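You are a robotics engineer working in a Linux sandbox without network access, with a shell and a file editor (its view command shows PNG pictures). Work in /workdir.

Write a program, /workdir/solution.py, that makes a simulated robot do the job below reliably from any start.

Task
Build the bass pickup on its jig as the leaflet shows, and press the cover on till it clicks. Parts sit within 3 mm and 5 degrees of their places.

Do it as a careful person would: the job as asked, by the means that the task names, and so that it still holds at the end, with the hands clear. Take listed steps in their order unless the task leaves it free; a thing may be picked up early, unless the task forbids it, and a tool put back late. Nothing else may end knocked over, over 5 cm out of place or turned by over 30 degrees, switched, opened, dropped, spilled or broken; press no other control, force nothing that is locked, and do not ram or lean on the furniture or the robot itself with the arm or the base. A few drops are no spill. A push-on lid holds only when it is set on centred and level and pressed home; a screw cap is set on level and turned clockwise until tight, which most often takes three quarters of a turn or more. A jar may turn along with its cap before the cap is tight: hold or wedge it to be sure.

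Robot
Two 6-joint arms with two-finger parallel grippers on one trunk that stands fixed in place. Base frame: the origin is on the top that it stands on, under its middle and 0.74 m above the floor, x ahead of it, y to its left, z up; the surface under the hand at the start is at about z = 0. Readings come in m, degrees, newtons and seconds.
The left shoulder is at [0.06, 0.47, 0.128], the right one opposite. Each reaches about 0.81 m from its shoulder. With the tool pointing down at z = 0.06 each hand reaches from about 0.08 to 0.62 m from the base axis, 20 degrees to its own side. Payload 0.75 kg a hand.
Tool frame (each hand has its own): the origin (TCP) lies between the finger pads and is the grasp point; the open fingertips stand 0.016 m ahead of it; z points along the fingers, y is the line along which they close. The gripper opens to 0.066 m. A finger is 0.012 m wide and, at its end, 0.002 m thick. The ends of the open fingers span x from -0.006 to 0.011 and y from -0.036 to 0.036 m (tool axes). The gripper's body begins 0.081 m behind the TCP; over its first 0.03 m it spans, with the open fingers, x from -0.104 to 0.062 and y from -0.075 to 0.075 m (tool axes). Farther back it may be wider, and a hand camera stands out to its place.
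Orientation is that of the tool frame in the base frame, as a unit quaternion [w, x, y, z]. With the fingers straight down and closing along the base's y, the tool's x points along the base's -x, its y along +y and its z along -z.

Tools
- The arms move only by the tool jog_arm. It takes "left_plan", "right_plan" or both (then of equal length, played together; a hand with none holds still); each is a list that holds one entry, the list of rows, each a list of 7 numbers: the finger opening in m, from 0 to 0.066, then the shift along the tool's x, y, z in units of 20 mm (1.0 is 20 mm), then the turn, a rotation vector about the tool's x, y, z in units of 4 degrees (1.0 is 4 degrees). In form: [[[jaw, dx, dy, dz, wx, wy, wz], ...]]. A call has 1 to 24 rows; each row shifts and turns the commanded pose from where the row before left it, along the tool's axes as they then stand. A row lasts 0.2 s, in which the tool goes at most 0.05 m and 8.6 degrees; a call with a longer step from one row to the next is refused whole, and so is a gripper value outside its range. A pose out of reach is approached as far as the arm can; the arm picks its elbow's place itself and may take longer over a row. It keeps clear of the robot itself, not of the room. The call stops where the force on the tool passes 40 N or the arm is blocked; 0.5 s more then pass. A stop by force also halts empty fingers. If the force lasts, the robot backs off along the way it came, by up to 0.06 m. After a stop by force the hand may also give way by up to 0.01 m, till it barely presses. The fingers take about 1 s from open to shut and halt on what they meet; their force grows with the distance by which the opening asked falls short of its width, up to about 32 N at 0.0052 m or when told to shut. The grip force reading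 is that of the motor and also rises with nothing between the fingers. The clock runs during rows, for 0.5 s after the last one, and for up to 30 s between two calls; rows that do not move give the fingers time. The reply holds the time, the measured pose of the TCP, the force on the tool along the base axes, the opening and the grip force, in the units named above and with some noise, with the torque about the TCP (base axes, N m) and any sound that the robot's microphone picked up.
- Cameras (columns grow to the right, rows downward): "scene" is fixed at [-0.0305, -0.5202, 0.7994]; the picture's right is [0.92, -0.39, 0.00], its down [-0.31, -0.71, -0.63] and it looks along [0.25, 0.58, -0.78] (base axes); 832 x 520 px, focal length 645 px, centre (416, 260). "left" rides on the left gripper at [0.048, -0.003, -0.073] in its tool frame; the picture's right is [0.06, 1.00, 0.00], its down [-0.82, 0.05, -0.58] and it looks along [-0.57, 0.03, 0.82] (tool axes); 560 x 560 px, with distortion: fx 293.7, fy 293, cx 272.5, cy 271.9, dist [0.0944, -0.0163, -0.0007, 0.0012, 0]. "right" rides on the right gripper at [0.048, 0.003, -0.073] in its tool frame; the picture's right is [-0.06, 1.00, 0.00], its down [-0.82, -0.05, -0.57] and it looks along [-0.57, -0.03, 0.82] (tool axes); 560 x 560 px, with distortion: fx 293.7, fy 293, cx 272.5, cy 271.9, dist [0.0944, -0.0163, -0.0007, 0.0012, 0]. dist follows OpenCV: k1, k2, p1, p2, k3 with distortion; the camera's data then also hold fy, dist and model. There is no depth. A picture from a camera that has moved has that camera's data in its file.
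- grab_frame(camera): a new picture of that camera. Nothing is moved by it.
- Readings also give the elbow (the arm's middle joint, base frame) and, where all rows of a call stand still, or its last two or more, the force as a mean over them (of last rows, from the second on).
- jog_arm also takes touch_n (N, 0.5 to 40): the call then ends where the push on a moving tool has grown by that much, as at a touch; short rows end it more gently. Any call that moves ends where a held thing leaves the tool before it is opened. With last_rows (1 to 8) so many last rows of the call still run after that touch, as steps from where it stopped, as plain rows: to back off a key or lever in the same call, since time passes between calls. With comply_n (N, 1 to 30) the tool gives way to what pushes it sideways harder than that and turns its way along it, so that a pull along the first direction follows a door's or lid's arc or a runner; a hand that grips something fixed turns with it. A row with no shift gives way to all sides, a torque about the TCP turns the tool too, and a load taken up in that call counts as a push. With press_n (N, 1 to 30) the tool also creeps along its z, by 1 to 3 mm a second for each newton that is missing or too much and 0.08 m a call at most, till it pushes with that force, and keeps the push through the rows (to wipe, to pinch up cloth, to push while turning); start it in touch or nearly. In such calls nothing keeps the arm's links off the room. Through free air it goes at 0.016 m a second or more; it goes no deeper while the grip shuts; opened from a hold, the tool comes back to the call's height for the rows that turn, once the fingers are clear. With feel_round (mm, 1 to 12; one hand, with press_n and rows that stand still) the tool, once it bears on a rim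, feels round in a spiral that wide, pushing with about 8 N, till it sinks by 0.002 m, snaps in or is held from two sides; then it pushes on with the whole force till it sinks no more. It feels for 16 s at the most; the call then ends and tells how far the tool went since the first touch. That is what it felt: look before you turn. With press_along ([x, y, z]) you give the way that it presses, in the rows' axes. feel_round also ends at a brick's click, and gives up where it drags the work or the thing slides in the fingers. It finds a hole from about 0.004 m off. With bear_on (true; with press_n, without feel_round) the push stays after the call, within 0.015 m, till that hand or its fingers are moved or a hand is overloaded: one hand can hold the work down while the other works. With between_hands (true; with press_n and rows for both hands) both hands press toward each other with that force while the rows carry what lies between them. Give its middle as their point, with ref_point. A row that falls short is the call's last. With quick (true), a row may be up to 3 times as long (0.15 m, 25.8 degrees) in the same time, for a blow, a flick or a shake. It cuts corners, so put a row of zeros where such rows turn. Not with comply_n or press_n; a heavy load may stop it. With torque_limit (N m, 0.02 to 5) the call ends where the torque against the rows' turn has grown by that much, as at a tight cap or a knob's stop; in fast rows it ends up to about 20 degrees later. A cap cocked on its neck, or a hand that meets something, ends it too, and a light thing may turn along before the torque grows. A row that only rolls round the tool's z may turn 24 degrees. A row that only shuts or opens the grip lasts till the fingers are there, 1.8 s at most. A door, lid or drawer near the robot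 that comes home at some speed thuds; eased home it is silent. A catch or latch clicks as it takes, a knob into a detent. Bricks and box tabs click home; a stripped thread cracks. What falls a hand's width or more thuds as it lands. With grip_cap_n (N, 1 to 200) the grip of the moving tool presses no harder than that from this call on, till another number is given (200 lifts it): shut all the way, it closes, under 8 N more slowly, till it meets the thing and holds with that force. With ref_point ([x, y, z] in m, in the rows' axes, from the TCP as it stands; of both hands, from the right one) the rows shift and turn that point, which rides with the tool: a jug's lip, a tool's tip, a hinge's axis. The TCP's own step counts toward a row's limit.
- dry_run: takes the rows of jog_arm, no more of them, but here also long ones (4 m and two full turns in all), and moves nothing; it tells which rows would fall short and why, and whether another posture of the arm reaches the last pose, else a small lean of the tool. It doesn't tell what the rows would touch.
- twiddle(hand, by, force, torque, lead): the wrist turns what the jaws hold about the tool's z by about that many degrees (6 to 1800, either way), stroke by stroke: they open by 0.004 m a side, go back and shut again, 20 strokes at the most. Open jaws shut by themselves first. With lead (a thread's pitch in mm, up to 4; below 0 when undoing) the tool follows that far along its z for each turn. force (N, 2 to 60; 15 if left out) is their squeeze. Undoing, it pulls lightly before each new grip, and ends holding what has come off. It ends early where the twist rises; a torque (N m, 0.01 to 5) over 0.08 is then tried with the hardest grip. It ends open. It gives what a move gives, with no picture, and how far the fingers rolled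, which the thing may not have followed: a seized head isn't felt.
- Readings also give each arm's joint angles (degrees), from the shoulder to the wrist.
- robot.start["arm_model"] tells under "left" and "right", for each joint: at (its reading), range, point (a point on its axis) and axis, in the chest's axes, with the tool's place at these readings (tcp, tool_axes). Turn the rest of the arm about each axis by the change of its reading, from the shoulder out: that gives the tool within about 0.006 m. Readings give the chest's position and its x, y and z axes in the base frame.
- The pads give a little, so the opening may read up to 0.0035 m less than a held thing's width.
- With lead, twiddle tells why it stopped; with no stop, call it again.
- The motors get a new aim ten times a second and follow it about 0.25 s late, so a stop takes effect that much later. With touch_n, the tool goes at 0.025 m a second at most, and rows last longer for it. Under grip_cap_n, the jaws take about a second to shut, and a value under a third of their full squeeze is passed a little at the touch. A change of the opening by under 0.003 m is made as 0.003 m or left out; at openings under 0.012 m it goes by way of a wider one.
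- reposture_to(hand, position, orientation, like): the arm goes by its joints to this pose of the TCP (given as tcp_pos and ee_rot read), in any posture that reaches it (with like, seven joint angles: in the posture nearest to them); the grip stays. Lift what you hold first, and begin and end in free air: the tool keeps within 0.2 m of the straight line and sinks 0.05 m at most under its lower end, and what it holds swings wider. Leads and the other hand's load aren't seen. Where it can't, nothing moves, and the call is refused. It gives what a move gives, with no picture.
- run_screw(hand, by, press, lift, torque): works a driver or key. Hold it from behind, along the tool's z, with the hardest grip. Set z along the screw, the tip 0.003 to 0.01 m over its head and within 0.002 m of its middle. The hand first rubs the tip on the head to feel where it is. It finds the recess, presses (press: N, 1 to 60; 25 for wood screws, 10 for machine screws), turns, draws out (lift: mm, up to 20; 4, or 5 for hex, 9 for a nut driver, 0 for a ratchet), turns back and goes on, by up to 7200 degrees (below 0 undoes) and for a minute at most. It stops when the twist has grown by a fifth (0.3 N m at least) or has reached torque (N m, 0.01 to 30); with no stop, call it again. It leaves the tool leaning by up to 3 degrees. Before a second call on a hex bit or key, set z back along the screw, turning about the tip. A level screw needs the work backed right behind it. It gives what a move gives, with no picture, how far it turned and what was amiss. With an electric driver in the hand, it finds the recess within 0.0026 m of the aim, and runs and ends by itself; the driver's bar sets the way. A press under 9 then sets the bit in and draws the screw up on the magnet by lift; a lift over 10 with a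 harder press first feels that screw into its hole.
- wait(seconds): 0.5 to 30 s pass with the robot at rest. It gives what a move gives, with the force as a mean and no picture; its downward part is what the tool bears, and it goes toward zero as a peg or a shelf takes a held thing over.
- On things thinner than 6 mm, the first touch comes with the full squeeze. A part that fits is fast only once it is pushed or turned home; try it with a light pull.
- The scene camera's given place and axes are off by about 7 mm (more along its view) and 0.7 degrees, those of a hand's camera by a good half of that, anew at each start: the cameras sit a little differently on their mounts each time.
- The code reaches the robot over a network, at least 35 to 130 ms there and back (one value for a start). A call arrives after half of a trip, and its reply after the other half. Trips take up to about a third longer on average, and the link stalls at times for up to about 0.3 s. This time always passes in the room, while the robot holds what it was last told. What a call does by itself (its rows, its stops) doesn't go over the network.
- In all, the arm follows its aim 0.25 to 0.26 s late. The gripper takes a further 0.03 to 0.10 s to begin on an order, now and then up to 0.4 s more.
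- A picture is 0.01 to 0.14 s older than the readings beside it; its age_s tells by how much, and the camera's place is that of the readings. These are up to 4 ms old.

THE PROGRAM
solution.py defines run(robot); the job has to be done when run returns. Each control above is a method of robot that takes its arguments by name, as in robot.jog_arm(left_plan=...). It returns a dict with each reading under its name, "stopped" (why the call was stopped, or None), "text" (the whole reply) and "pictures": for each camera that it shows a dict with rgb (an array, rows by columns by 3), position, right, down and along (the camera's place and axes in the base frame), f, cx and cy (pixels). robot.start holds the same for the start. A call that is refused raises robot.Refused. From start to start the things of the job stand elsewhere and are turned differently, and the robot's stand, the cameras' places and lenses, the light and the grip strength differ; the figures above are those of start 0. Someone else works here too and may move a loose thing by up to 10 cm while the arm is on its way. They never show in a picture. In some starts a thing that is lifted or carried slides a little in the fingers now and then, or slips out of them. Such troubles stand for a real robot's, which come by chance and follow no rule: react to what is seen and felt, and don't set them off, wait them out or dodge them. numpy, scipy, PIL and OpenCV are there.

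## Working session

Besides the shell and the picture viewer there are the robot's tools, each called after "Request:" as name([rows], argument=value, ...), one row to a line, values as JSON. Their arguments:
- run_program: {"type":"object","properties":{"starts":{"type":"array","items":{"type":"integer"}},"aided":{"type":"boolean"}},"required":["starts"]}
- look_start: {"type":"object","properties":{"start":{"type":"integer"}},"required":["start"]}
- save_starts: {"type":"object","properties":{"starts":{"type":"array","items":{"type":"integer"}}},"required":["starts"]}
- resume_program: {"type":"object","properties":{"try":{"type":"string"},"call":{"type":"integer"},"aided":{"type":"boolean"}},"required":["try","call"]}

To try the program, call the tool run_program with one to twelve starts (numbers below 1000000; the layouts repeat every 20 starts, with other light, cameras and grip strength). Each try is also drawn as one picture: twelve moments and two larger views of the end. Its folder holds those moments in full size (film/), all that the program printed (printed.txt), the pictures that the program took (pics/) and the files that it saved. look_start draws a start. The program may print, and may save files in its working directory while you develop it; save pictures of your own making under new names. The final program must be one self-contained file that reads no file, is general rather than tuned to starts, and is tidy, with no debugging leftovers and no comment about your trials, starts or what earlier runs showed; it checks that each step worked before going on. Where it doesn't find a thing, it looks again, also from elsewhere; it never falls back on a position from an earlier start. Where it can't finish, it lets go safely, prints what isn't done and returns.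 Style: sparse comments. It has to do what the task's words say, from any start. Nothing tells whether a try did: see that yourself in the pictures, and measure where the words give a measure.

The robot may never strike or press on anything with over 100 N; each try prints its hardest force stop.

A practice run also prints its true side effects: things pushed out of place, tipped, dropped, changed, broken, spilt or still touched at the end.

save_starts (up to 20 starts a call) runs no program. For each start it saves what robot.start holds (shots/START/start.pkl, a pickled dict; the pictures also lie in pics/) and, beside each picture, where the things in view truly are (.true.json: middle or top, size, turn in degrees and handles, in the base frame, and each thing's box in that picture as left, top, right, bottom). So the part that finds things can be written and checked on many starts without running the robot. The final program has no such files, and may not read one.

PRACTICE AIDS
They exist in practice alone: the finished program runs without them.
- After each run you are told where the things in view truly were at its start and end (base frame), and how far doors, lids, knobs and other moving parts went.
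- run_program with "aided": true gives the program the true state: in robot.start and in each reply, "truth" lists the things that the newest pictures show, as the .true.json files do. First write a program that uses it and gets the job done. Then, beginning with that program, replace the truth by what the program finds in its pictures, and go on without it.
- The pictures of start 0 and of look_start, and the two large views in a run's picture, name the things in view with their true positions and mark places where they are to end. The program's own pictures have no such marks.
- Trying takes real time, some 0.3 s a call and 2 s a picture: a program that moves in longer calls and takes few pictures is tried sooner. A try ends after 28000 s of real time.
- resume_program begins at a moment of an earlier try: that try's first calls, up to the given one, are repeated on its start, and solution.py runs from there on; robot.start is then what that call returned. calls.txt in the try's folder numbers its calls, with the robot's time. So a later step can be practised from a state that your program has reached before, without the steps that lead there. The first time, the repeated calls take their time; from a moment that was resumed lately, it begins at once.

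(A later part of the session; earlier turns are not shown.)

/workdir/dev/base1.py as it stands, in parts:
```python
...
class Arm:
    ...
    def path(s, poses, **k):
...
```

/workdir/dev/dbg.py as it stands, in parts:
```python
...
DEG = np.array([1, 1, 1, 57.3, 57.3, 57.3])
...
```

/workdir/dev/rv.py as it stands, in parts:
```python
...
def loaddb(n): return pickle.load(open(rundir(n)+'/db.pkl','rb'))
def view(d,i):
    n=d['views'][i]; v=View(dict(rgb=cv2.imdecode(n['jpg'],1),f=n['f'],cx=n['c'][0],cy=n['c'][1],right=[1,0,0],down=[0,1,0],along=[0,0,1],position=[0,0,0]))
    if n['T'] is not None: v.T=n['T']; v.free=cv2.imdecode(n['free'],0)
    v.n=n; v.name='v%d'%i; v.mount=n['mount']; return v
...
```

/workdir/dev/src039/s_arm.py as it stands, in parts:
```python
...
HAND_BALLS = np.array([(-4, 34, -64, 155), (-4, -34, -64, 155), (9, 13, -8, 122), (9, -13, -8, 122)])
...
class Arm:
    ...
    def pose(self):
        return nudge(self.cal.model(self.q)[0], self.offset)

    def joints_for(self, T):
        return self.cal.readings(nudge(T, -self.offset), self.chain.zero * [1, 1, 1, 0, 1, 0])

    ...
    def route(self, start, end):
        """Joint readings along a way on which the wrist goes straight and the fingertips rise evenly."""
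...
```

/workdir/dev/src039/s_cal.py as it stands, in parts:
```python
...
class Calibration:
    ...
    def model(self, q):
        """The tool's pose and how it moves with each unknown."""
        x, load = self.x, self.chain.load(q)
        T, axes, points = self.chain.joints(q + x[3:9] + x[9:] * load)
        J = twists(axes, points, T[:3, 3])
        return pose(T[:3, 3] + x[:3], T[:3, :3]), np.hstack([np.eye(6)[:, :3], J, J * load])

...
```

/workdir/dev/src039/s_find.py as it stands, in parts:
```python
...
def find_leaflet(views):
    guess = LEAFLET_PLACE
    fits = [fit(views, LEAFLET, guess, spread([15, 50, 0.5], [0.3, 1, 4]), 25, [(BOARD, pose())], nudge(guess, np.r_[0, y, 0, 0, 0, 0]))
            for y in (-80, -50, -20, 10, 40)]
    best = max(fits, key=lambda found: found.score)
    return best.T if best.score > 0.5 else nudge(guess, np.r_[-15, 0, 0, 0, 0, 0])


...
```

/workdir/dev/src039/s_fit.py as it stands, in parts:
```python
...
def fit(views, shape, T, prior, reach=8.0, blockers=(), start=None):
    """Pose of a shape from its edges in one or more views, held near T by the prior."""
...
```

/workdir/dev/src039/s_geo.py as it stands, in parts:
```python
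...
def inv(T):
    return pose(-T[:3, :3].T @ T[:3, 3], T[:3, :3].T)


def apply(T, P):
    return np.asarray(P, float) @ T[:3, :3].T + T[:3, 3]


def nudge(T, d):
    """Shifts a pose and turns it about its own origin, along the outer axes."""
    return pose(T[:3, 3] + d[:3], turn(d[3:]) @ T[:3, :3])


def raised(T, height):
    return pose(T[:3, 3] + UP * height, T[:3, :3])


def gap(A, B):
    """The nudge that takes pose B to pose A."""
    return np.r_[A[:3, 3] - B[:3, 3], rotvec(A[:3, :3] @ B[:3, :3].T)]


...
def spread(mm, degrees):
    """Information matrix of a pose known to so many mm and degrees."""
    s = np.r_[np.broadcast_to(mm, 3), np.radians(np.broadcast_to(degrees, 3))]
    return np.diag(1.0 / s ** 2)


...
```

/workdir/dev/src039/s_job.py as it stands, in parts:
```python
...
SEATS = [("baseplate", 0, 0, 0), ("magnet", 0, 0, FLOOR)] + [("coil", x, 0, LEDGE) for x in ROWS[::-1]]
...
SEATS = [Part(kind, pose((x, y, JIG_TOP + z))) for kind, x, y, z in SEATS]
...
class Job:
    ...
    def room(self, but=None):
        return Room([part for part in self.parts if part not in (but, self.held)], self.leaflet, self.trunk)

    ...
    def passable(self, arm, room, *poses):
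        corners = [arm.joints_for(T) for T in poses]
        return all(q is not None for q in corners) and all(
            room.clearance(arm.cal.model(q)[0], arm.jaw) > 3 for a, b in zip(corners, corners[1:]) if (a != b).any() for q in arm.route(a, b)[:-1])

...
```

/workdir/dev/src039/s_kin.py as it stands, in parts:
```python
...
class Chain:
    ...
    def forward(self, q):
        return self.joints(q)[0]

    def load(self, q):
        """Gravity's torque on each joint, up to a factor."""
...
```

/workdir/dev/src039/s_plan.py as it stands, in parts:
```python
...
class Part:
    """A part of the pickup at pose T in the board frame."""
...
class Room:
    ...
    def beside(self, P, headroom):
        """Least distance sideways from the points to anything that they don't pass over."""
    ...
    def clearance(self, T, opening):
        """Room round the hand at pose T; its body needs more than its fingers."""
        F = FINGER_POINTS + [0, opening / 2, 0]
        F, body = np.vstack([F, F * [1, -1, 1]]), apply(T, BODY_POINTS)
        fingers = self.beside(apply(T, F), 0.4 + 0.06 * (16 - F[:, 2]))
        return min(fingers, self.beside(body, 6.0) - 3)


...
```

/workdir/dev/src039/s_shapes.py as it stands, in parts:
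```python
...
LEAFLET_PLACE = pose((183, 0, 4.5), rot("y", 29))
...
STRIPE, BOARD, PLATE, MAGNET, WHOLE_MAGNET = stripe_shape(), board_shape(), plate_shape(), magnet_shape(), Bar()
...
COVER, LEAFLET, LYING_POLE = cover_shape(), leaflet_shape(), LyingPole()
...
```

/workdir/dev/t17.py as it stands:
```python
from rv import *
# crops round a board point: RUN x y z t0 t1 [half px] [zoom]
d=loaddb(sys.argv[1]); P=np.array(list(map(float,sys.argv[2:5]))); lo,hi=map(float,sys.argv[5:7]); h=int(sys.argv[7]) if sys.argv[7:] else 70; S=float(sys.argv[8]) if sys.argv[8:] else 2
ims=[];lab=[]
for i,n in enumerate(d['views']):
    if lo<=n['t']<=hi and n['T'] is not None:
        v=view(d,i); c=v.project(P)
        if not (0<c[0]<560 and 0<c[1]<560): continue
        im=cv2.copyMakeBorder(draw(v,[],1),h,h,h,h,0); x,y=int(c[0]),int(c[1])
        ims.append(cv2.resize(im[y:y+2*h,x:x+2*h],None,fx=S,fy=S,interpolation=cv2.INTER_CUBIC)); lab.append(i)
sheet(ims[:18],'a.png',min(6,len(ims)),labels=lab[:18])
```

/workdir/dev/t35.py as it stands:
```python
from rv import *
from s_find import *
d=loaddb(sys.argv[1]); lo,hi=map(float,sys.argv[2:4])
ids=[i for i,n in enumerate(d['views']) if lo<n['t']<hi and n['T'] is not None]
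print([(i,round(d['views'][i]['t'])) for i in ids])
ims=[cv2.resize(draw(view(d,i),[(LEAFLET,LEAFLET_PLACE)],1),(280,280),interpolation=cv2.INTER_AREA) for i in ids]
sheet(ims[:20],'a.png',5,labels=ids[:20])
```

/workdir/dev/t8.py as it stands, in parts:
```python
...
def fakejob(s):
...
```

View /workdir/dev/a.png

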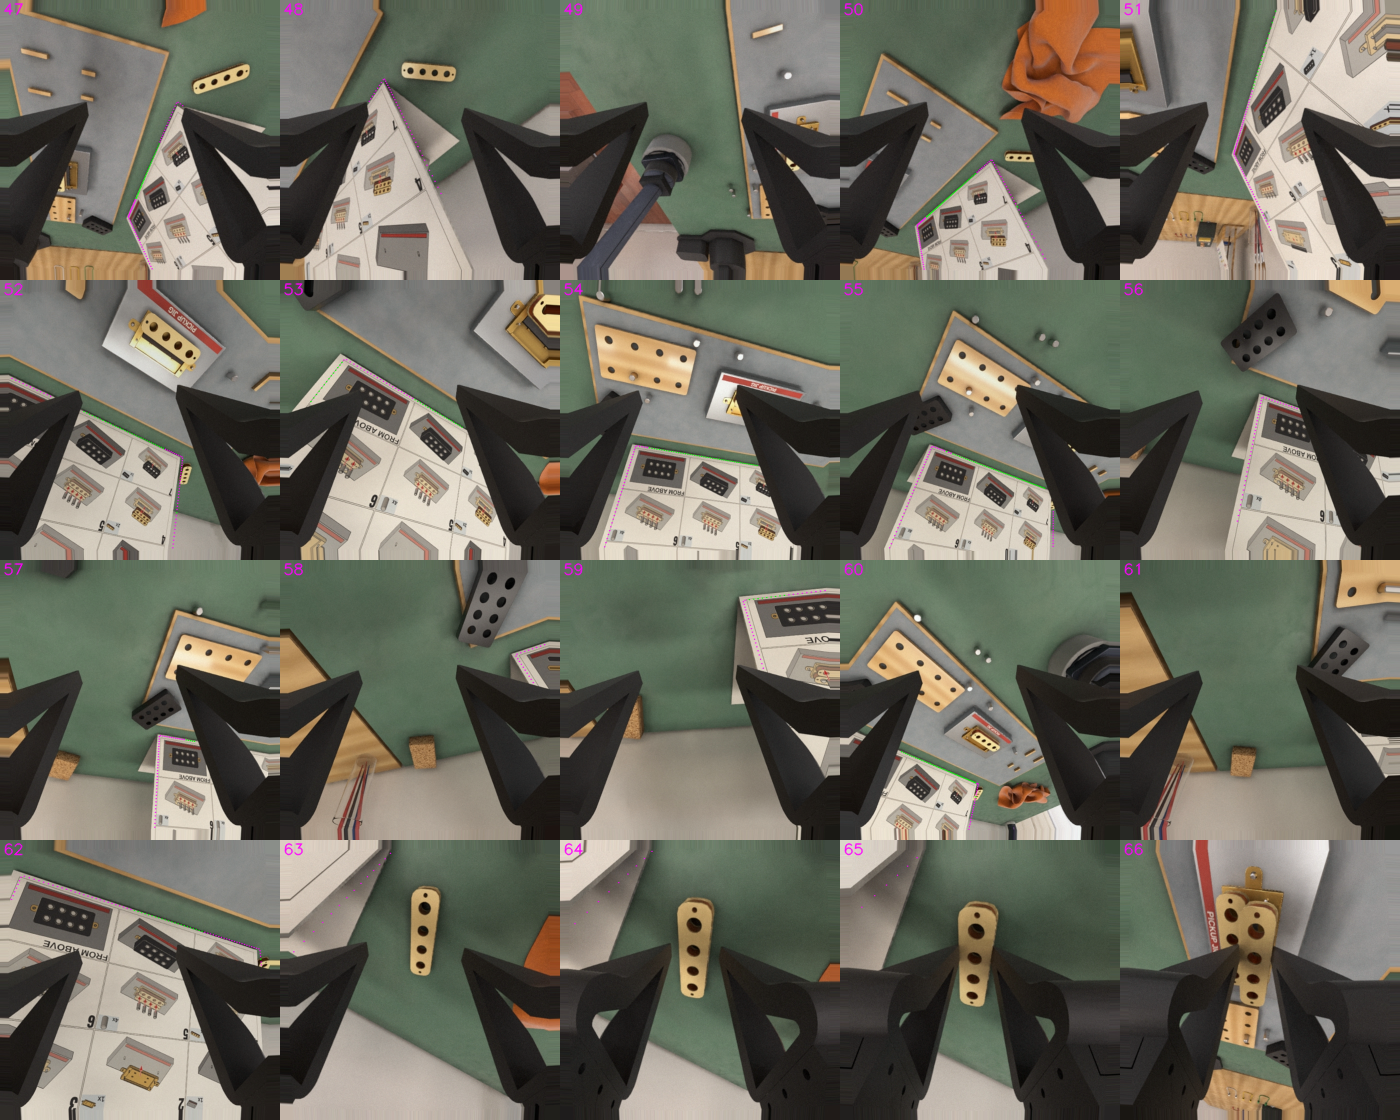

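```bash
cd /workdir/dev && python3 t35.py 39_164 284 420; ./lg 39_164 283 313 | cut -c1-220 | head -60; ls ../runs/039_start164/film; cat dbg.py | sed -n 5,40p
```

```text
[(64, 285), (65, 288), (66, 299), (67, 300), (68, 307), (69, 312), (70, 316), (71, 319), (72, 322), (73, 327), (74, 328), (75, 335), (76, 341), (77, 350), (78, 353), (79, 356), (80, 361), (81, 362), (82, 370), (83, 375), (84, 379), (85, 382), (86, 385), (87, 391), (88, 392), (89, 414), (90, 419)]
 285.4   see coil 0.93 232 [ 0.28 -0.27 -0.41  0.17 -0.03 -0.05]
 288.2   grip coil 21.40 [-0.33 -1.    0.2 ]
 288.2   held coil 0.91 0.91 205 [-0.26  0.09 -0.26  0.23  0.15  1.23]
 298.8   held coil 0.82 0.82 205 [ 0.04  0.02  0.   -0.5  -0.1  -0.06]
 300.2   held coil 0.87 0.87 205 [-0.04  0.18  0.11 -0.99 -0.19  0.02]
 300.2   bearer 0.81 99 [-0.02  0.39  0.02 -0.    0.02  0.02]
 306.2   lower [-0.2  -0.52  4.55 -0.03 -0.11 -0.17] [0. 0.] [0.9, -0.6, 2.0]
 307.4   lower [ 0.12 -0.98  3.77 -0.18 -0.12 -0.07] [0. 0.] [0.8, -1.1, 3.3]
 307.4   held coil 0.89 0.89 205 [-0.08  0.28  0.16 -1.29 -0.28 -0.04]
 307.4   before release True [ 0.13 -0.96  3.72 -0.33 -0.45  0.  ] [3.94 3.5 ]
 312.5   inspect coil 0.96 232 [-0.14 -0.34  0.78  0.2  -1.12  0.02] [0.96 0.95 0.95]
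 312.5 PLAN 4 pole [-22.86 121.33  23.38] left 0.24 to [ 11.53 -28.5   32.9 ] hold [ -0.   0. -75.]
00_0s.png
01_28s.png
02_76s.png
03_98s.png
04_122s.png
05_155s.png
06_217s.png
07_295s.png
08_365s.png
09_454s.png
10_630s.png
11_705s.png
def log(*a):
    s = "%6.1f " % DB["t"] + " ".join("%.2f" % x if isinstance(x, (float, np.floating)) else str(x) for x in a)
    DB["text"].append(s)
    if DB.get("echo"): print(s)
    else:
        with open("dbg.txt", "a") as f: f.write(s + "\n")
def note_move(arm, tag):
    r = arm.reply; DB["t"] = r.get("time", 0)
    DB["moves"].append(dict(side=arm.side, t=DB["t"], q=arm.q.copy(), cmd=arm.command.copy(), synced=arm.synced, tag=tag, width=arm.width, jaw=arm.jaw, force=r.get(arm.side + "_force"), mean=r.get(arm.side + "_mean force")))
    extra = [k for k in r if not k.startswith(("left", "right", "chest")) and k not in ("stopped", "time", "text", "pictures", "truth", "stops so far")]
    if extra: log("   reply:", [(k, r[k]) for k in extra])
def note_picture(arm, view):
    view.name = "v%d" % len(DB["views"])
    DB["views"].append(dict(side=arm.side, q=arm.q.copy(), width=arm.width, f=view.f, c=view.c, t=DB["t"], mount=arm.mount.copy(), T=None, items=[], jpg=cv2.imencode(".jpg", view.rgb, [1, 97, cv2.IMWRITE_JPEG_SAMPLING_FACTOR, cv2.IMWRITE_JPEG_SAMPLING_FACTOR_444])[1]))
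    view.note = DB["views"][-1]
def note_pose(view):
    view.note["T"] = view.T.copy(); view.note["free"] = cv2.imencode(".png", view.free)[1]
def note_item(view, shape, T):
    import sys
    G = sys.modules["s_shapes"].__dict__ if "s_shapes" in sys.modules else globals()
    if hasattr(view, "note"): view.note["items"].append(([k for k, v in G.items() if v is shape and k.isupper()][0], T.copy()))
def dump():
    pickle.dump(DB, open("db.pkl", "wb"))
import time as _time
class Timed:
    def __init__(self, robot): self.__dict__.update(robot=robot, spent={}, t0=_time.time())
    def __getattr__(self, name):
        f = getattr(self.robot, name)
        if name not in ("jog_arm", "grab_frame", "reposture_to", "wait", "dry_run"): return f
        def g(*a, **k):
            t = _time.time()
            try: return f(*a, **k)
            finally: self.spent[name] = self.spent.get(name, 0) + _time.time() - t
        return g
    def report(self): log("REAL", round(_time.time() - self.t0), {k: round(v) for k, v in self.spent.items()}, "cpu", round(_time.process_time()))
```

View /workdir/dev/a.png

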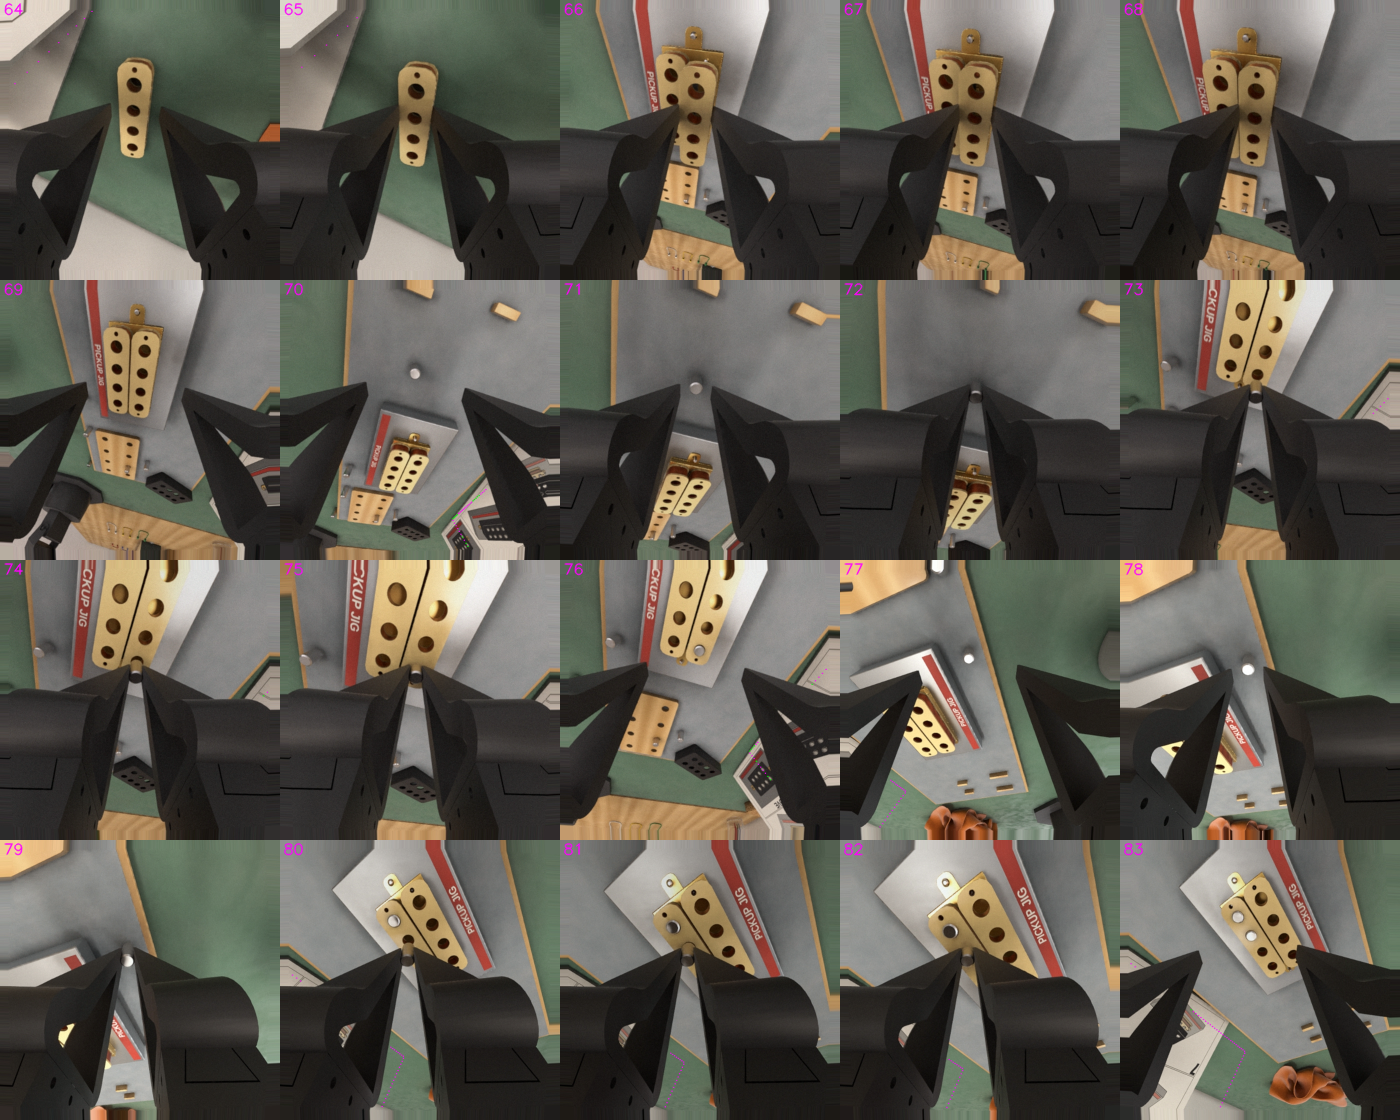

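```bash
cd /workdir/dev && cat > t36.py <<'E'
from rv import *
from s_find import *
import os
for r in sorted(glob.glob('/workdir/runs/0[23][0689]_start*')):
    if not os.path.exists(r+'/db.pkl') or int(r.split('/')[-1][:3])<28: continue
    d=pickle.load(open(r+'/db.pkl','rb'))
    ids=[i for i,n in enumerate(d['views']) if n['T'] is not None]
    A=find_leaflet([view(d,i) for i in ids if d['views'][i]['t']<50])
    late=[view(d,i) for i in ids[-24:]]
    fs=[fit(late,LEAFLET,A,spread([15,50,.5],[.3,1,5]),25,[(BOARD,pose())],nudge(A,np.r_[0,y,0,0,0,0])) for y in (0,-40,-80,40)]
    b=max(fs,key=lambda f:f.score); f0=fit(late,LEAFLET,A,spread(1,.3),4,[(BOARD,pose())])
    g=gap(b.T,A)*DEG
    print(r[-12:],np.round(A[:2,3]),'same %.2f best %.2f'%(f0.score,b.score),np.round(g[[0,1,5]]), '  <<<<' if f0.score<b.score-0.1 else '')
E
python3 t36.py
```

```text
028_start104 [182.  -7.] same 0.94 best 0.94 [-0.  0.  0.] 
028_start105 [159. -15.] same 0.97 best 0.97 [-0. -0.  0.] 
028_start109 [181. -11.] same 0.85 best 0.86 [0. 1. 0.] 
028_start113 [189.  -0.] same 0.98 best 0.98 [-0.  0.  0.] 
029_start100 [190.  13.] same 0.95 best 0.95 [ 1.  0. -0.] 
029_start101 [189.  -0.] same 0.97 best 0.97 [ 0.  0. -0.] 
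029_start102 [180.  26.] same 0.79 best 0.79 [-0.  0.  0.] 
029_start103 [182. -63.] same 0.92 best 0.92 [ 0. -0.  0.] 
029_start106 [185. -39.] same 0.92 best 0.92 [-0. -0.  0.] 
029_start107 [179.  -9.] same 0.82 best 0.82 [-0. -1.  0.] 
029_start108 [185.  -5.] same 0.98 best 0.98 [-0.  0. -0.] 
029_start110 [187. -35.] same 0.97 best 0.97 [1. 0. 0.] 
030_start111 [178. -51.] same 0.98 best 0.98 [-0.  1. -0.] 
030_start112 [189.  -0.] same 0.96 best 0.97 [0. 1. 0.] 
030_start114 [189.  -0.] same 0.98 best 0.98 [0. 0. 0.] 
030_start115 [185. -17.] same 0.96 best 0.96 [0. 0. 0.] 
030_start116 [190. -16.] same 0.86 best 0.86 [0. 0. 0.] 
030_start117 [189.   0.] same 0.88 best 0.88 [ 1. -0.  0.] 
030_start118 [189.  -0.] same 0.88 best 0.87 [0. 0. 0.] 
030_start119 [189.  -1.] same 0.87 best 0.79 [ 3. -1.  2.] 
030_start126 [185. -38.] same 0.97 best 0.97 [ 1.  1. -0.] 
030_start127 [178.  -9.] same 0.98 best 0.98 [-0. -0.  0.] 
036_start144 [182.  -7.] same 0.95 best 0.95 [-0.  0.  0.] 
036_start145 [159. -15.] same 0.97 best 0.97 [-0. -0.  0.] 
036_start146 [185. -38.] same 0.94 best 0.94 [ 0. -0.  0.] 
036_start147 [179.  -9.] same 0.96 best 0.96 [-0. -0.  0.] 
036_start148 [185.  -5.] same 0.98 best 0.99 [ 0. -0.  0.] 
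036_start149 [180. -11.] same 0.95 best 0.95 [1. 1. 0.] 
036_start150 [187. -35.] same 0.98 best 0.98 [1. 0. 0.] 
036_start151 [178. -51.] same 0.97 best 0.97 [-0. -1.  0.] 
036_start152 [189.  -0.] same 0.96 best 0.96 [-1.  0.  0.] 
036_start153 [189.  -0.] same 0.99 best 0.99 [ 0. -0. -0.] 
036_start155 [185. -17.] same 0.96 best 0.96 [ 0. -0.  0.] 
036_start156 [190. -16.] same 0.94 best 0.94 [1. 0. 0.] 
038_start140 [190.  12.] same 0.97 best 0.97 [0. 0. 0.] 
038_start141 [189.  -0.] same 0.95 best 0.95 [-1.  0.  0.] 
038_start142 [180.  26.] same 0.94 best 0.95 [ 0.  0. -0.] 
038_start143 [182. -63.] same 0.93 best 0.93 [-0. -0.  0.] 
038_start157 [189.  -0.] same 0.94 best 0.94 [0. 0. 0.] 
038_start158 [189.  -0.] same 0.96 best 0.96 [-0. -0.  0.] 
039_start160 [190.  12.] same 0.96 best 0.96 [ 0.  0. -0.] 
039_start161 [189.   0.] same 0.95 best 0.95 [ 0.  0. -0.] 
039_start162 [181.  26.] same 0.96 best 0.96 [-0.  0.  0.] 
039_start163 [182. -63.] same 0.95 best 0.95 [-0. -1.  1.] 
039_start164 [182.  -7.] same 0.17 best 0.95 [-13. -94.   8.]   <<<<
039_start165 [159. -15.] same 0.98 best 0.98 [ 0. -0.  0.] 
039_start166 [185. -38.] same 0.95 best 0.95 [ 0. -0.  0.] 
039_start167 [179.  -9.] same 0.95 best 0.94 [-0.  1.  0.] 
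039_start169 [181. -11.] same 0.93 best 0.93 [1. 1. 0.] 
039_start170 [187. -35.] same 0.97 best 0.97 [1. 0. 0.] 
039_start173 [189.  -0.] same 1.00 best 1.00 [ 0.  0. -0.] 
039_start179 [189.  -0.] same 0.87 best 0.86 [-0.  0.  0.] 
```

View /workdir/runs/039_start164/film/07_295s.png

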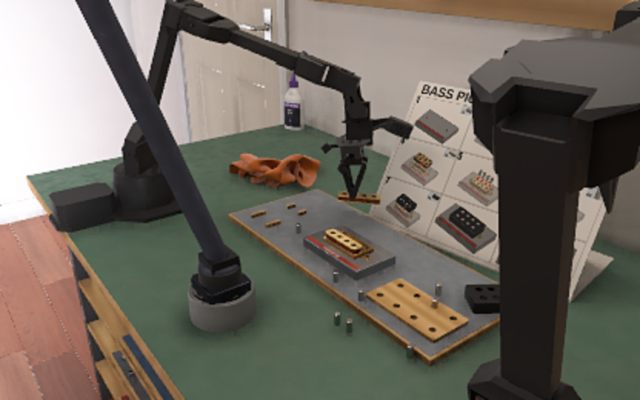

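```bash
cd /workdir/dev && cat t8.py | head -40; python3 - <<'E'
from rv import *
d=loaddb('39_164')
for m in d['moves']:
    if 284<m['t']<301: print(round(m['t'],1),np.round(np.degrees(m['q']),1),np.round(np.degrees(m['cmd']),1),m['force'],round(m['width'],1))
E
grep -n "2[89][0-9]\.[0-9]" ../runs/039_start164/calls.txt | cut -c1-150 | head -20
```

```text
from t1 import *
from lay import things
from s_job import *
KIND={'pickup cover':'cover','pickup baseplate':'baseplate','pickup coil':'coil','bar magnet':'magnet','pole piece':'pole'}
def fakejob(s):
    r=R(); r.start=pickle.load(open('/workdir/shots/%d/start.pkl'%s,'rb')); job=Job(r)
    T=things(s); p=[t for t in T if t['name']=='pickup baseplate'][0]; j=np.array(p['centre'])*1000-[-45,205,0]; j[2]=0
    for a in job.arms:
        a.cal=Calibration(a.chain,-j); a.cal.x[3]=np.radians(float(__import__('os').environ.get('W',0)))
    job.trunk=-j[:2]
    for t in T:
        if 'centre' not in t: continue
        c=np.array(t['centre'])*1000-j
        if 'leaf' in t['name']: job.leaflet=nudge(LEAFLET_PLACE,np.r_[c[0]-286,c[1],0,0,0,np.radians(t['yaw']+90)])
        if t['name'] not in KIND: continue
        k=KIND[t['name']]; h=Part.SIZES[k][2]; Rm=rot('z',t['yaw']+90)
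        if k in RESTS: P=Part(k,pose(RESTS[k]))
        elif t['tilt']>80 and k=='pole':
            Rm=rot('z',90 if abs(c[1])<282 else 0)@rot('x',90); P=Part(k,pose(np.r_[c[:2],4.75],Rm)@pose(-UP*h)); P.lay(P.T)
        elif t['tilt']>80: P=Part(k,pose(np.r_[c[:2],10.9],Rm@rot('y',90))@pose(-UP*h))
        else:
            if t['tilt']>3: Rm=(rot('x',t['tilt']) if c[1]<-262 else rot('y',t['tilt'] if c[0]>0 else -t['tilt']))@Rm
            else: c[2]=h+(13 if c[2]-h>6 else 0)
            P=Part(k,pose(c,Rm)@pose(-UP*h))
        job.parts.append(P)
    for x,y in eval(__import__("os").environ.get("EXTRA","[]")): job.parts.append(Part("pole",pose((x,y,0))))
    return job,j
if __name__=='__main__':
  for s in map(int,sys.argv[1:]):
    job,j=fakejob(s); print('==',s,j[:2],len(job.parts))
    for n in range(25):
        seat=next((x for x in SEATS if not job.occupant(x)),None)
        if seat is None or all(p.kind!=seat.kind for p in job.loose()): break
        t=time.time()
        try: part,plan,goals=job.choose(seat,[p for p in job.loose() if p.kind==seat.kind])
        except TypeError as e: print('   FAIL',e,[p.centre for p in job.loose() if p.kind==seat.kind],'%.1fs'%(time.time()-t)); break
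        T=part.T@inv(plan.hold); key=np.array(next(k for c,G,k in grasps(part) if np.allclose(G,T,atol=1e-4)))
        c,g,stop=landing(plan.arm,job.room(part),part,plan.hold,goals)
        line='  %-5s %s%-12s %s cost %.1f key %s open %.0f -> %s stop %.1f %.1fs'%(part.kind[:5],' ' if part.upright else '_',np.round(part.centre[:2]).astype(int),plan.arm.side[0],plan.cost,key,plan.opening,np.round(g[:3,3]).astype(int),stop,time.time()-t)
        if plan.cost>2.2 or g[2,3]<30 or time.time()-t>2: print(line)
284.2 [ 26.5  17.  100.7  -0.3  48.   61.9] [ 26.7  16.6 100.4  -0.5  47.9  62.2] [-0.6, -0.3, 0.9] 33.6
285.4 [ 26.5  20.  102.9  -0.2  43.1  61.8] [ 26.5  19.7 102.5   0.2  43.   61.4] [0.6, -1.4, 2.0] 33.6
287.0 [ 26.5  21.2 103.1  -0.1  41.6  61.7] [ 26.7  20.9 102.4  -0.1  41.4  62. ] [-2.0, 1.1, 1.4] 33.6
288.2 [ 26.5  21.3 103.    0.   41.7  61.7] [ 26.7  20.9 102.4  -0.1  41.4  62. ] [-2.5, 1.7, 2.4] 21.4
289.9 [ 26.5  20.8 102.4  -0.2  43.1  62. ] [ 26.8  18.9 101.4  -0.2  43.   62.2] [0.0, 0.5, -3.2] 21.4
295.4 [49.8 21.6 88.1  8.5 65.1  5. ] [50.1 21.  87.2  8.6 65.   4.7] [-3.7, 4.0, -0.6] 21.4
298.8 [ 60.6  31.   73.9  13.6  75.  -30.1] [ 60.7  30.4  73.8  13.7  74.8 -30.4] [0.6, -1.1, 1.5] 21.4
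300.2 [ 60.6  32.1  74.6  13.9  73.8 -30.6] [ 60.3  31.4  74.4  14.2  73.6 -31.2] [-1.1, 1.5, 0.7] 21.4
171:171 282.6 s jog_arm
172:172 282.7 s grab_frame
173:173 284.2 s jog_arm
174:174 285.4 s jog_arm
175:175 285.6 s grab_frame
176:176 287.0 s jog_arm
177:177 288.2 s jog_arm
178:178 288.4 s grab_frame
179:179 289.9 s jog_arm
180:180 295.4 s jog_arm
181:181 298.8 s jog_arm
182:182 298.9 s grab_frame
```

```bash
cd /workdir/dev && cat > t37.py <<'E'
from t8 import *
import rv
d=rv.loaddb('39_164'); job,j=fakejob(4); arm=job.arms[0]
v=d['views'][65]; q0=v['q']; tool=v['T']@inv(v['mount']); hold=inv(tool)@v['items'][0][1]
v2=d['views'][66]; T2=v2['T']@inv(v2['mount'])
job.leaflet=nudge(LEAFLET_PLACE,np.r_[-1,-7,0,0,0,np.radians(-1)])
job.parts=[Part(s.kind,s.T) for s in SEATS[:3]]; room=job.room()
coil=Part('coil',tool@hold); hanging=apply(hold,coil.half*list(itertools.product((-1,1),(-1.3,1.3),(0,2))))
ends=[raised(P,max(0,room.top+14-apply(P,hanging)[:,2].min())) for P in (tool,T2)]
C=apply(hold,coil.half*list(itertools.product((-1,1),np.linspace(-1,1,9),(0,2))))
for back,up in ((0,0),(0,35),(-35,35)):
    path=[ends[0]]+[nudge(P,np.r_[back,0,up,0,0,0]) for P in ends]+[ends[1]]
    print(back,up,job.passable(arm,room,*path))
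    qs=[arm.joints_for(T) for T in path]
    if any(q is None for q in qs): continue
    for a,b in zip(qs,qs[1:]):
        if (a!=b).any():
            for q in arm.route(a,b):
                T=arm.cal.model(q)[0]; print('  ',np.round(T[:3,3]),'hand %.1f'%room.clearance(T,0),'coil %.1f'%room.beside(apply(T,C),3))
E
python3 t37.py
```

```text
0 0 False
   [209. 242.  87.] hand 15.6 coil 29.7
   [195. 223.  87.] hand 4.8 coil 0.3
   [182. 204.  87.] hand 2.5 coil -14.4
   [168. 186.  87.] hand 12.7 coil -1.9
   [154. 168.  87.] hand 16.6 coil 10.2
   [140. 151.  87.] hand 23.6 coil 22.1
   [126. 134.  87.] hand 32.6 coil 34.9
   [112. 117.  87.] hand 43.5 coil 48.7
   [ 98. 101.  87.] hand 56.5 coil 63.5
   [84. 85. 87.] hand 71.4 coil 79.2
   [70. 69. 87.] hand 88.2 coil 95.7
   [56. 54. 87.] hand 96.0 coil 99.0
   [42. 39. 87.] hand 96.0 coil 99.0
   [28. 24. 87.] hand 96.0 coil 99.0
   [14. 10. 87.] hand 96.0 coil 99.0
0 35 True
   [222. 260. 105.] hand 45.2 coil 99.0
   [222. 260. 122.] hand 53.7 coil 99.0
   [208. 240. 122.] hand 33.6 coil 47.7
   [193. 220. 122.] hand 23.5 coil 10.3
   [179. 200. 122.] hand 22.1 coil 5.3
   [164. 181. 122.] hand 31.9 coil 19.0
   [149. 162. 122.] hand 35.9 coil 31.4
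   [134. 143. 122.] hand 44.2 coil 44.6
   [119. 125. 122.] hand 54.8 coil 58.9
   [104. 107. 122.] hand 67.7 coil 74.2
   [ 89.  90. 122.] hand 82.9 coil 90.7
   [ 74.  73. 122.] hand 96.0 coil 99.0
   [ 59.  57. 122.] hand 96.0 coil 99.0
   [ 44.  41. 122.] hand 96.0 coil 99.0
   [ 29.  25. 122.] hand 96.0 coil 99.0
   [ 14.  10. 122.] hand 96.0 coil 99.0
   [ 14.  10. 105.] hand 96.0 coil 99.0
   [14. 10. 87.] hand 96.0 coil 99.0
-35 35 True
   [204. 260. 105.] hand 60.5 coil 99.0
   [187. 260. 122.] hand 84.3 coil 99.0
   [173. 240. 122.] hand 64.2 coil 78.3
   [158. 220. 122.] hand 54.1 coil 40.8
   [144. 200. 122.] hand 52.6 coil 35.7
   [129. 181. 122.] hand 62.4 coil 49.5
   [114. 162. 122.] hand 66.4 coil 61.9
   [ 99. 143. 122.] hand 74.8 coil 75.1
   [ 84. 125. 122.] hand 85.3 coil 89.3
   [ 69. 107. 122.] hand 96.0 coil 99.0
   [ 54.  90. 122.] hand 96.0 coil 99.0
   [ 39.  73. 122.] hand 96.0 coil 99.0
   [ 24.  57. 122.] hand 96.0 coil 99.0
   [  9.  41. 122.] hand 96.0 coil 99.0
   [ -6.  25. 122.] hand 96.0 coil 99.0
   [-21.  10. 122.] hand 96.0 coil 99.0
   [ -3.  10. 105.] hand 96.0 coil 99.0
   [14. 10. 87.] hand 96.0 coil 99.0
```

```bash
cd /workdir/dev && ./lg 39_166 s 230 | head -24; ./lg 39_166 362 392 "look\|settle" | cut -c1-200 | head -20; ./lg 39_166 515 567 "settle" | cut -c1-200 | head -50; python3 - <<'E'
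from rv import *
d=loaddb('39_166')
for m in d['moves']:
    if 366<m['t']<380 or 520<m['t']<547: print(round(m['t'],1),np.round(np.degrees(m['q']),1),np.round(np.degrees(m['cmd']),1),m['force'],round(m['width'],1))
E
```

```text
  43.4 STOCK [('baseplate', [-45, 205, 24], '', 0.83), ('magnet', [31, 205, 23], '', 0.59), ('coil', [128, 106, 20], '', 0.95), ('coil', [104, 215, 19], '', 0.93), ('pole', [-99, -195, 10], '', 0.82), ('cover', [101, -177, 23], ''
  43.4 PLAN 0 baseplate [-44.51 205.    23.96] left 0.94 to [ 0.  0. 31.] hold [-10.99  10.99 -89.51]
  86.6 PLAN 1 magnet [ 30.87 205.49  23.38] left 0.99 to [ 0.   0.  32.9] hold [-10.99  10.99 -89.51]
 119.8 PLAN 2 coil [127.57 106.46  19.64] right 0.73 to [-11.53   0.    37.65] hold [ -5.5    5.5  -89.88]
 153.4 PLAN 3 coil [103.64 215.19  19.34] left 2.58 to [11.53  0.   37.65] hold [-10.99  10.99 -89.51]
 189.1 PLAN 4 pole [  -9.86 -103.98   23.09] right 0.53 to [ 11.53 -28.5   32.9 ] hold [ 0.  0. 60.]
 219.9 PLAN 5 pole [ -55.01 -112.59   22.98] right 0.25 to [11.53 -9.5  32.9 ] hold [ 0.  0. 45.]
 246.3 PLAN 6 pole [ -77.07 -153.99   22.91] right 0.25 to [11.53  9.5  32.9 ] hold [ 0.  0. 45.]
 274.1 PLAN 7 pole [-107.76 -154.12    9.92] right 0.27 to [11.53 28.5  32.9 ] hold [ 0.  0. 45.]
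 307.5 PLAN 8 pole [ -98.8  -195.17   10.03] right 1.06 to [-11.53 -28.5   32.9 ] hold [ 0.  0. -0.]
 336.4 PLAN 9 pole [-133.72 -177.26   10.1 ] right 0.29 to [-11.53  -9.5   32.9 ] hold [ 0.  0. 45.]
 368.0 PLAN 10 pole [-110.58 -283.23    9.97] right 6.41 to [-11.53   9.5   32.9 ] hold [-14.13 -34.11  43.48]
 373.7 STOP right None ["row 16 (row 16: the arm would meet the robot's body; short by 0.013 m and 1.0 degrees)"]
 373.7 TROUBLE the right arm was stopped
 376.6 PLAN 10 pole [ 150.96 -252.33    4.98] right 0.89 to [  50.   -148.66   17.75] hold [-75.86  75.86 -64.79]
 390.8 TROUBLE the pole is not where it should be
 406.0 STOCK [('cover', [101, -177, 23], '', 0.82), ('pole', [-111, -283, 10], '', 0.71), ('pole', [151, -250, 5], 'lying', 0.75)]
 406.0 PLAN 10 pole [ 150.97 -250.33    4.86] right 1.89 to [  50.   -148.66   17.75] hold [-75.86  75.86 -64.79]
 442.8 PLAN 10 pole [  53.88 -140.94   17.96] right 4.77 to [ 76.29 -22.24  14.09] hold [-55.85  55.85 -76.87]
 482.7 PLAN 10 pole [ 75.1  -20.86  23.06] right 0.27 to [-11.53   9.5   32.9 ] hold [ 0.  0. 30.]
 517.2 PLAN 11 pole [-110.58 -283.23    9.97] right 22.17 to [-11.53  28.5   32.9 ] hold [-18.83 -32.61  57.94]
 527.5 STOP right None ["row 1 (row 1: the arm would meet the robot's body; short by 0.004 m and 0.0 degrees)"]
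 527.5 TROUBLE the right arm was stopped
 531.2 PLAN 11 pole [-110.9  -283.22    9.95] right 26.02 to [-11.53  28.5   32.9 ] hold [ -57.99   15.54 -140.  ]
 362.6   lower [-0.03 -0.16  7.81  0.03 -0.24  0.04] [-0.5  -0.32] [0.9, 0.8, 1.9]
 362.6   held pole 0.78 0.78 58 [ 0.24 -0.01  0.3   0.17  1.2  -0.  ]
 362.6   before release True [ 0.14 -0.47  7.37 -1.04 -0.46 -0.01] [7.39 7.36]
 368.0   inspect pole 0.63 44 [ 0.25 -0.7  -0.28 -1.18 -0.93  0.23] [0.63 0.62 0.6  0.58 0.21 0.19 0.22]
 368.0 PLAN 10 pole [-110.58 -283.23    9.97] right 6.41 to [-11.53   9.5   32.9 ] hold [-14.13 -34.11  43.48]
 373.7 STOP right None ["row 16 (row 16: the arm would meet the robot's body; short by 0.013 m and 1.0 degrees)"]
 373.7 TROUBLE the right arm was stopped
 376.6 PLAN 10 pole [ 150.96 -252.33    4.98] right 0.89 to [  50.   -148.66   17.75] hold [-75.86  75.86 -64.79]
 388.0   see pole 0.62 36 [ 0.2   2.41  0.03 -0.   -0.01 -3.93]
 390.8   see pole 0.40 35 [ 0.34  1.01 -0.01  0.01  0.01 -7.19]
 390.8 TROUBLE the pole is not where it should be
 517.2   look right v112 0.89 402 [ 0.01 -0.13  0.08 -0.01  0.09 -0.08]
 517.2   inspect pole 0.65 44 [-0.65 -0.33  0.12  0.96 -0.31  0.  ] [0.65 0.68 0.72 0.73 0.22 0.19 0.2 ]
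 517.2 PLAN 11 pole [-110.58 -283.23    9.97] right 22.17 to [-11.53  28.5   32.9 ] hold [-18.83 -32.61  57.94]
 524.8   look right v113 0.74 156 [-0.46 -0.21 -0.35 -0.05  0.09 -0.08]
 524.8   see pole 0.67 44 [-0.32  0.01 -0.02  0.02  0.01 -0.  ]
 527.5 STOP right None ["row 1 (row 1: the arm would meet the robot's body; short by 0.004 m and 0.0 degrees)"]
 527.5 TROUBLE the right arm was stopped
 531.2 PLAN 11 pole [-110.9  -283.22    9.95] right 26.02 to [-11.53  28.5   32.9 ] hold [ -57.99   15.54 -140.  ]
 541.6 STOP right None ["row 21 (row 21: the arm would meet the robot's body; short by 0.001 m and 6.0 degrees)"]
 541.6 TROUBLE the right arm was stopped
 544.6 TROUBLE the pole is not where it should be
 556.8   look right v114 0.69 847 [-0.15 -0.05  0.05  0.1  -0.   -0.07]
 558.6   look right v115 0.83 787 [-0.08 -0.24 -0.09  0.08  0.01 -0.02]
 561.0   look right v116 0.70 713 [-0.35  0.16  0.11  0.03  0.1  -0.02]
 563.4   look right v117 0.74 774 [-0.46 -0.08 -0.04  0.06  0.1  -0.02]
 566.0   look right v118 0.79 316 [ 0.23 -0.27 -0.1  -0.06 -0.09 -0.12]
 566.0   inspect pole 0.67 132 [ 0.41 -0.19  3.69  1.66  1.07  0.  ] [0.   0.67 0.67 0.67 0.66 0.25 0.23]
 566.0 STOCK [('cover', [101, -177, 23], '', 0.82), ('pole', [-11, 28, 47], '', 0.67), ('pole', [-111, -283, 10], '', 0.74)]
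366.4 [63.6 12.8 97.7  0.4 68.9  6.9] [63.5 11.3 96.5  0.8 69.   6.5] [1.2, -0.2, -3.3] 16.9
368.0 [63.5 12.8 97.5  0.5 68.9  6.8] [63.5 11.3 96.5  0.8 69.   6.5] [0.4, 1.2, -1.3] 65.5
373.7 [ 46.1  -7.2 137.5   2.9  84.9   3.3] [ 46.   -5.2 138.9   3.3  82.1   3.4] [1.1, 1.5, 1.0] 65.5
375.6 [ 46.1 -12.  134.8   2.9  91.4   3.3] [ 46.1 -12.1 133.8   2.9  91.6   3.6] [-2.4, 0.0, -4.2] 65.5
376.6 [ 46.1 -12.  134.8   2.9  91.5   3.3] [ 46.1 -12.1 133.8   2.9  91.6   3.6] [-0.2, 0.3, -1.8] 65.5
524.8 [ 54.2  -5.4 139.2  -1.   81.7  -1.6] [ 53.9  -5.5 139.2  -1.   82.   -1.6] [0.5, 0.7, 2.0] 65.9
526.7 [ 54.2  -5.3 139.3  -0.9  81.6  -1.7] [ 53.9  -5.5 139.2  -1.   82.   -1.6] [0.3, 0.9, 1.7] 21.3
527.5 [ 54.1  -3.5 140.1  -0.9  79.   -1.6] [ 53.6  -0.4 141.1  -1.1  75.   -1.4] [-0.5, 1.3, 1.6] 21.3
529.6 [ 54.2  -9.7 136.8  -0.8  88.3  -2. ] [ 54.2 -10.6 136.   -0.7  88.4  -2.4] [-0.8, -0.3, -2.8] 21.3
531.2 [ 54.1  -9.8 136.7  -0.8  88.3  -2.2] [ 54.2 -10.6 136.   -0.7  88.4  -2.4] [0.5, -1.3, -2.8] 65.9
535.9 [ 54.2  -9.8 136.6  -0.8  88.4  -2. ] [ 54.1 -10.4 136.2  -0.7  88.5  -2.1] [0.0, 0.3, -1.0] 65.9
536.7 [ 54.2  -9.8 136.6  -0.8  88.4  -2. ] [ 54.1 -10.4 136.2  -0.7  88.5  -2.1] [0.5, 0.0, -0.1] 65.9
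541.6 [  41.8   -4.5  136.5    5.6   90.  -126.3] [  39.1   -3.1  135.4    7.2   90.5 -153.5] [-3.4, -2.0, 0.0] 65.9
543.6 [  41.7   -8.1  133.5    5.7   95.8 -126. ] [  41.8   -9.   133.4    5.7   95.9 -125.6] [-0.5, 0.4, -3.0] 65.9
544.6 [  41.7   -8.1  133.4    5.7   95.8 -126. ] [  41.8   -9.   133.4    5.7   95.9 -125.6] [-0.5, 0.0, -3.6] 65.9
```

```bash
cd /workdir/dev && python3 t17.py 39_166 -11.5 28.5 50 545 612 36 3.3
```

```text
(no output)
```

View /workdir/dev/a.png

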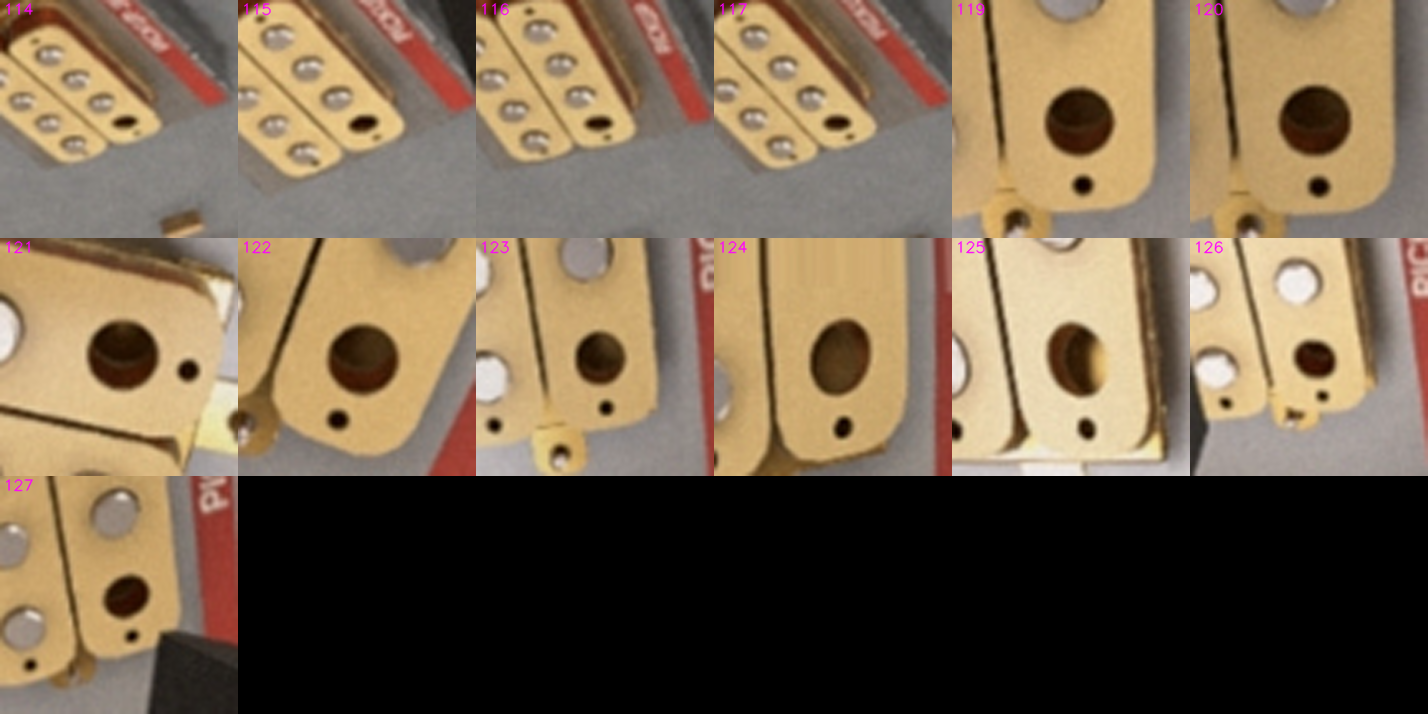

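```bash
cd /workdir/dev && grep -ln "dry_run" *.py; grep -l "HAND_BALLS\|off_foot" *.py; cat > t38.py <<'E'
from t8 import *
import rv,re,os
job,j=fakejob(6)
for r in sorted(glob.glob('/workdir/runs/0[23]*_start*')):
    if not os.path.exists(r+'/dbg.txt'): continue
    L=[l for l in open(r+'/dbg.txt') if 'STOP' in l and 'meet' in l]
    if not L or not os.path.exists(r+'/db.pkl'): continue
    d=pickle.load(open(r+'/db.pkl','rb'))
    for l in L:
        t=float(l.split()[0]); m=min(d['moves'],key=lambda m:abs(m['t']-t)); arm=job.arms[m['side']=='right']
        o=[]
        for q in (m['q'],m['cmd']):
            T=arm.chain.forward(q); B=apply(T,HAND_BALLS[:,:3])
            o.append(np.round(np.linalg.norm(B-np.r_[arm.chain.shoulder[:2],38],axis=1)-HAND_BALLS[:,3]))
        print(r[-12:],t,m['side'],re.findall(r'short by [^)]*',l)[0][9:22],np.round(np.degrees(m['cmd'])),'tcp',np.round(T[:3,3]),o)
E
python3 t38.py
```

```text
dbg.py
good_028.py
good_030.py
good_036.py
x5.py
e1.py
good_028.py
good_030.py
good_036.py
s_arm.py
s_plan.py
/026_start85 549.0 right 0.009 m and 1 [ 33. -35. 152.  11.  59.  35.] tcp [ 178. -356.   74.] [array([58., 10., 50., 29.]), array([59., 11., 53., 32.])]
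/026_start85 557.8 right 0.012 m and 1 [ 34. -30. 156.  12.  49.  33.] tcp [ 177. -353.   45.] [array([56.,  9., 51., 30.]), array([46., -3., 48., 27.])]
/026_start85 566.7 right 0.011 m and 0 [ 34. -30. 156.  12.  49.  33.] tcp [ 178. -354.   45.] [array([57.,  9., 52., 30.]), array([46., -4., 48., 27.])]
/026_start85 575.4 right 0.012 m and 1 [ 34. -30. 156.  12.  49.  33.] tcp [ 177. -353.   45.] [array([57.,  9., 51., 30.]), array([46., -4., 48., 27.])]
/026_start85 584.2 right 0.011 m and 0 [ 34. -30. 156.  12.  49.  33.] tcp [ 177. -354.   45.] [array([57.,  9., 52., 30.]), array([46., -4., 48., 27.])]
/026_start85 592.9 right 0.011 m and 0 [ 33. -30. 156.  12.  49.  33.] tcp [ 177. -355.   45.] [array([57.,  9., 52., 30.]), array([45., -4., 47., 26.])]
/026_start85 601.7 right 0.011 m and 0 [ 33. -31. 156.  12.  49.  33.] tcp [ 177. -355.   44.] [array([57.,  9., 52., 31.]), array([45., -5., 47., 26.])]
/026_start85 610.5 right 0.011 m and 1 [ 34. -30. 156.  12.  49.  33.] tcp [ 176. -353.   44.] [array([56.,  9., 51., 30.]), array([45., -5., 47., 26.])]
030_start126 401.8 right 0.005 m and 1 [ 46.  -5. 139.   3.  82.   3.] tcp [ 144. -367.   64.] [array([49., 42., 24., 20.]), array([41., 33., 16., 12.])]
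035_start105 256.9 left 0.004 m and 3 [ 77.   3. 113. -41.  74. -32.] tcp [260. 174. 141.] [array([253., 250., 252., 251.]), array([258., 195., 260., 235.])]
036_start145 476.9 right 0.003 m and 0 [ 22. -14. 150.  21.  56.  12.] tcp [ 184. -357.   29.] [array([56., 12., 50., 30.]), array([52.,  7., 50., 31.])]
036_start146 403.0 right 0.006 m and 1 [ 46.  -5. 139.   3.  82.   3.] tcp [ 144. -367.   63.] [array([50., 42., 25., 20.]), array([40., 32., 16., 12.])]
039_start165 479.6 right 0.004 m and 0 [ 21. -14. 150.  21.  56.  12.] tcp [ 185. -357.   29.] [array([56., 11., 51., 31.]), array([53.,  8., 51., 31.])]
039_start166 373.7 right 0.013 m and 1 [ 46.  -5. 139.   3.  82.   3.] tcp [ 144. -367.   63.] [array([48., 41., 22., 19.]), array([41., 33., 17., 12.])]
039_start166 527.5 right 0.004 m and 0 [ 54.  -0. 141.  -1.  75.  -1.] tcp [ 141. -367.   34.] [array([29., 32.,  8., 10.]), array([24., 27.,  6.,  8.])]
039_start166 541.6 right 0.001 m and 6 [  39.   -3.  135.    7.   90. -154.] tcp [ 146. -368.   83.] [array([28., 52., 15., 28.]), array([33., 55., 23., 34.])]
```

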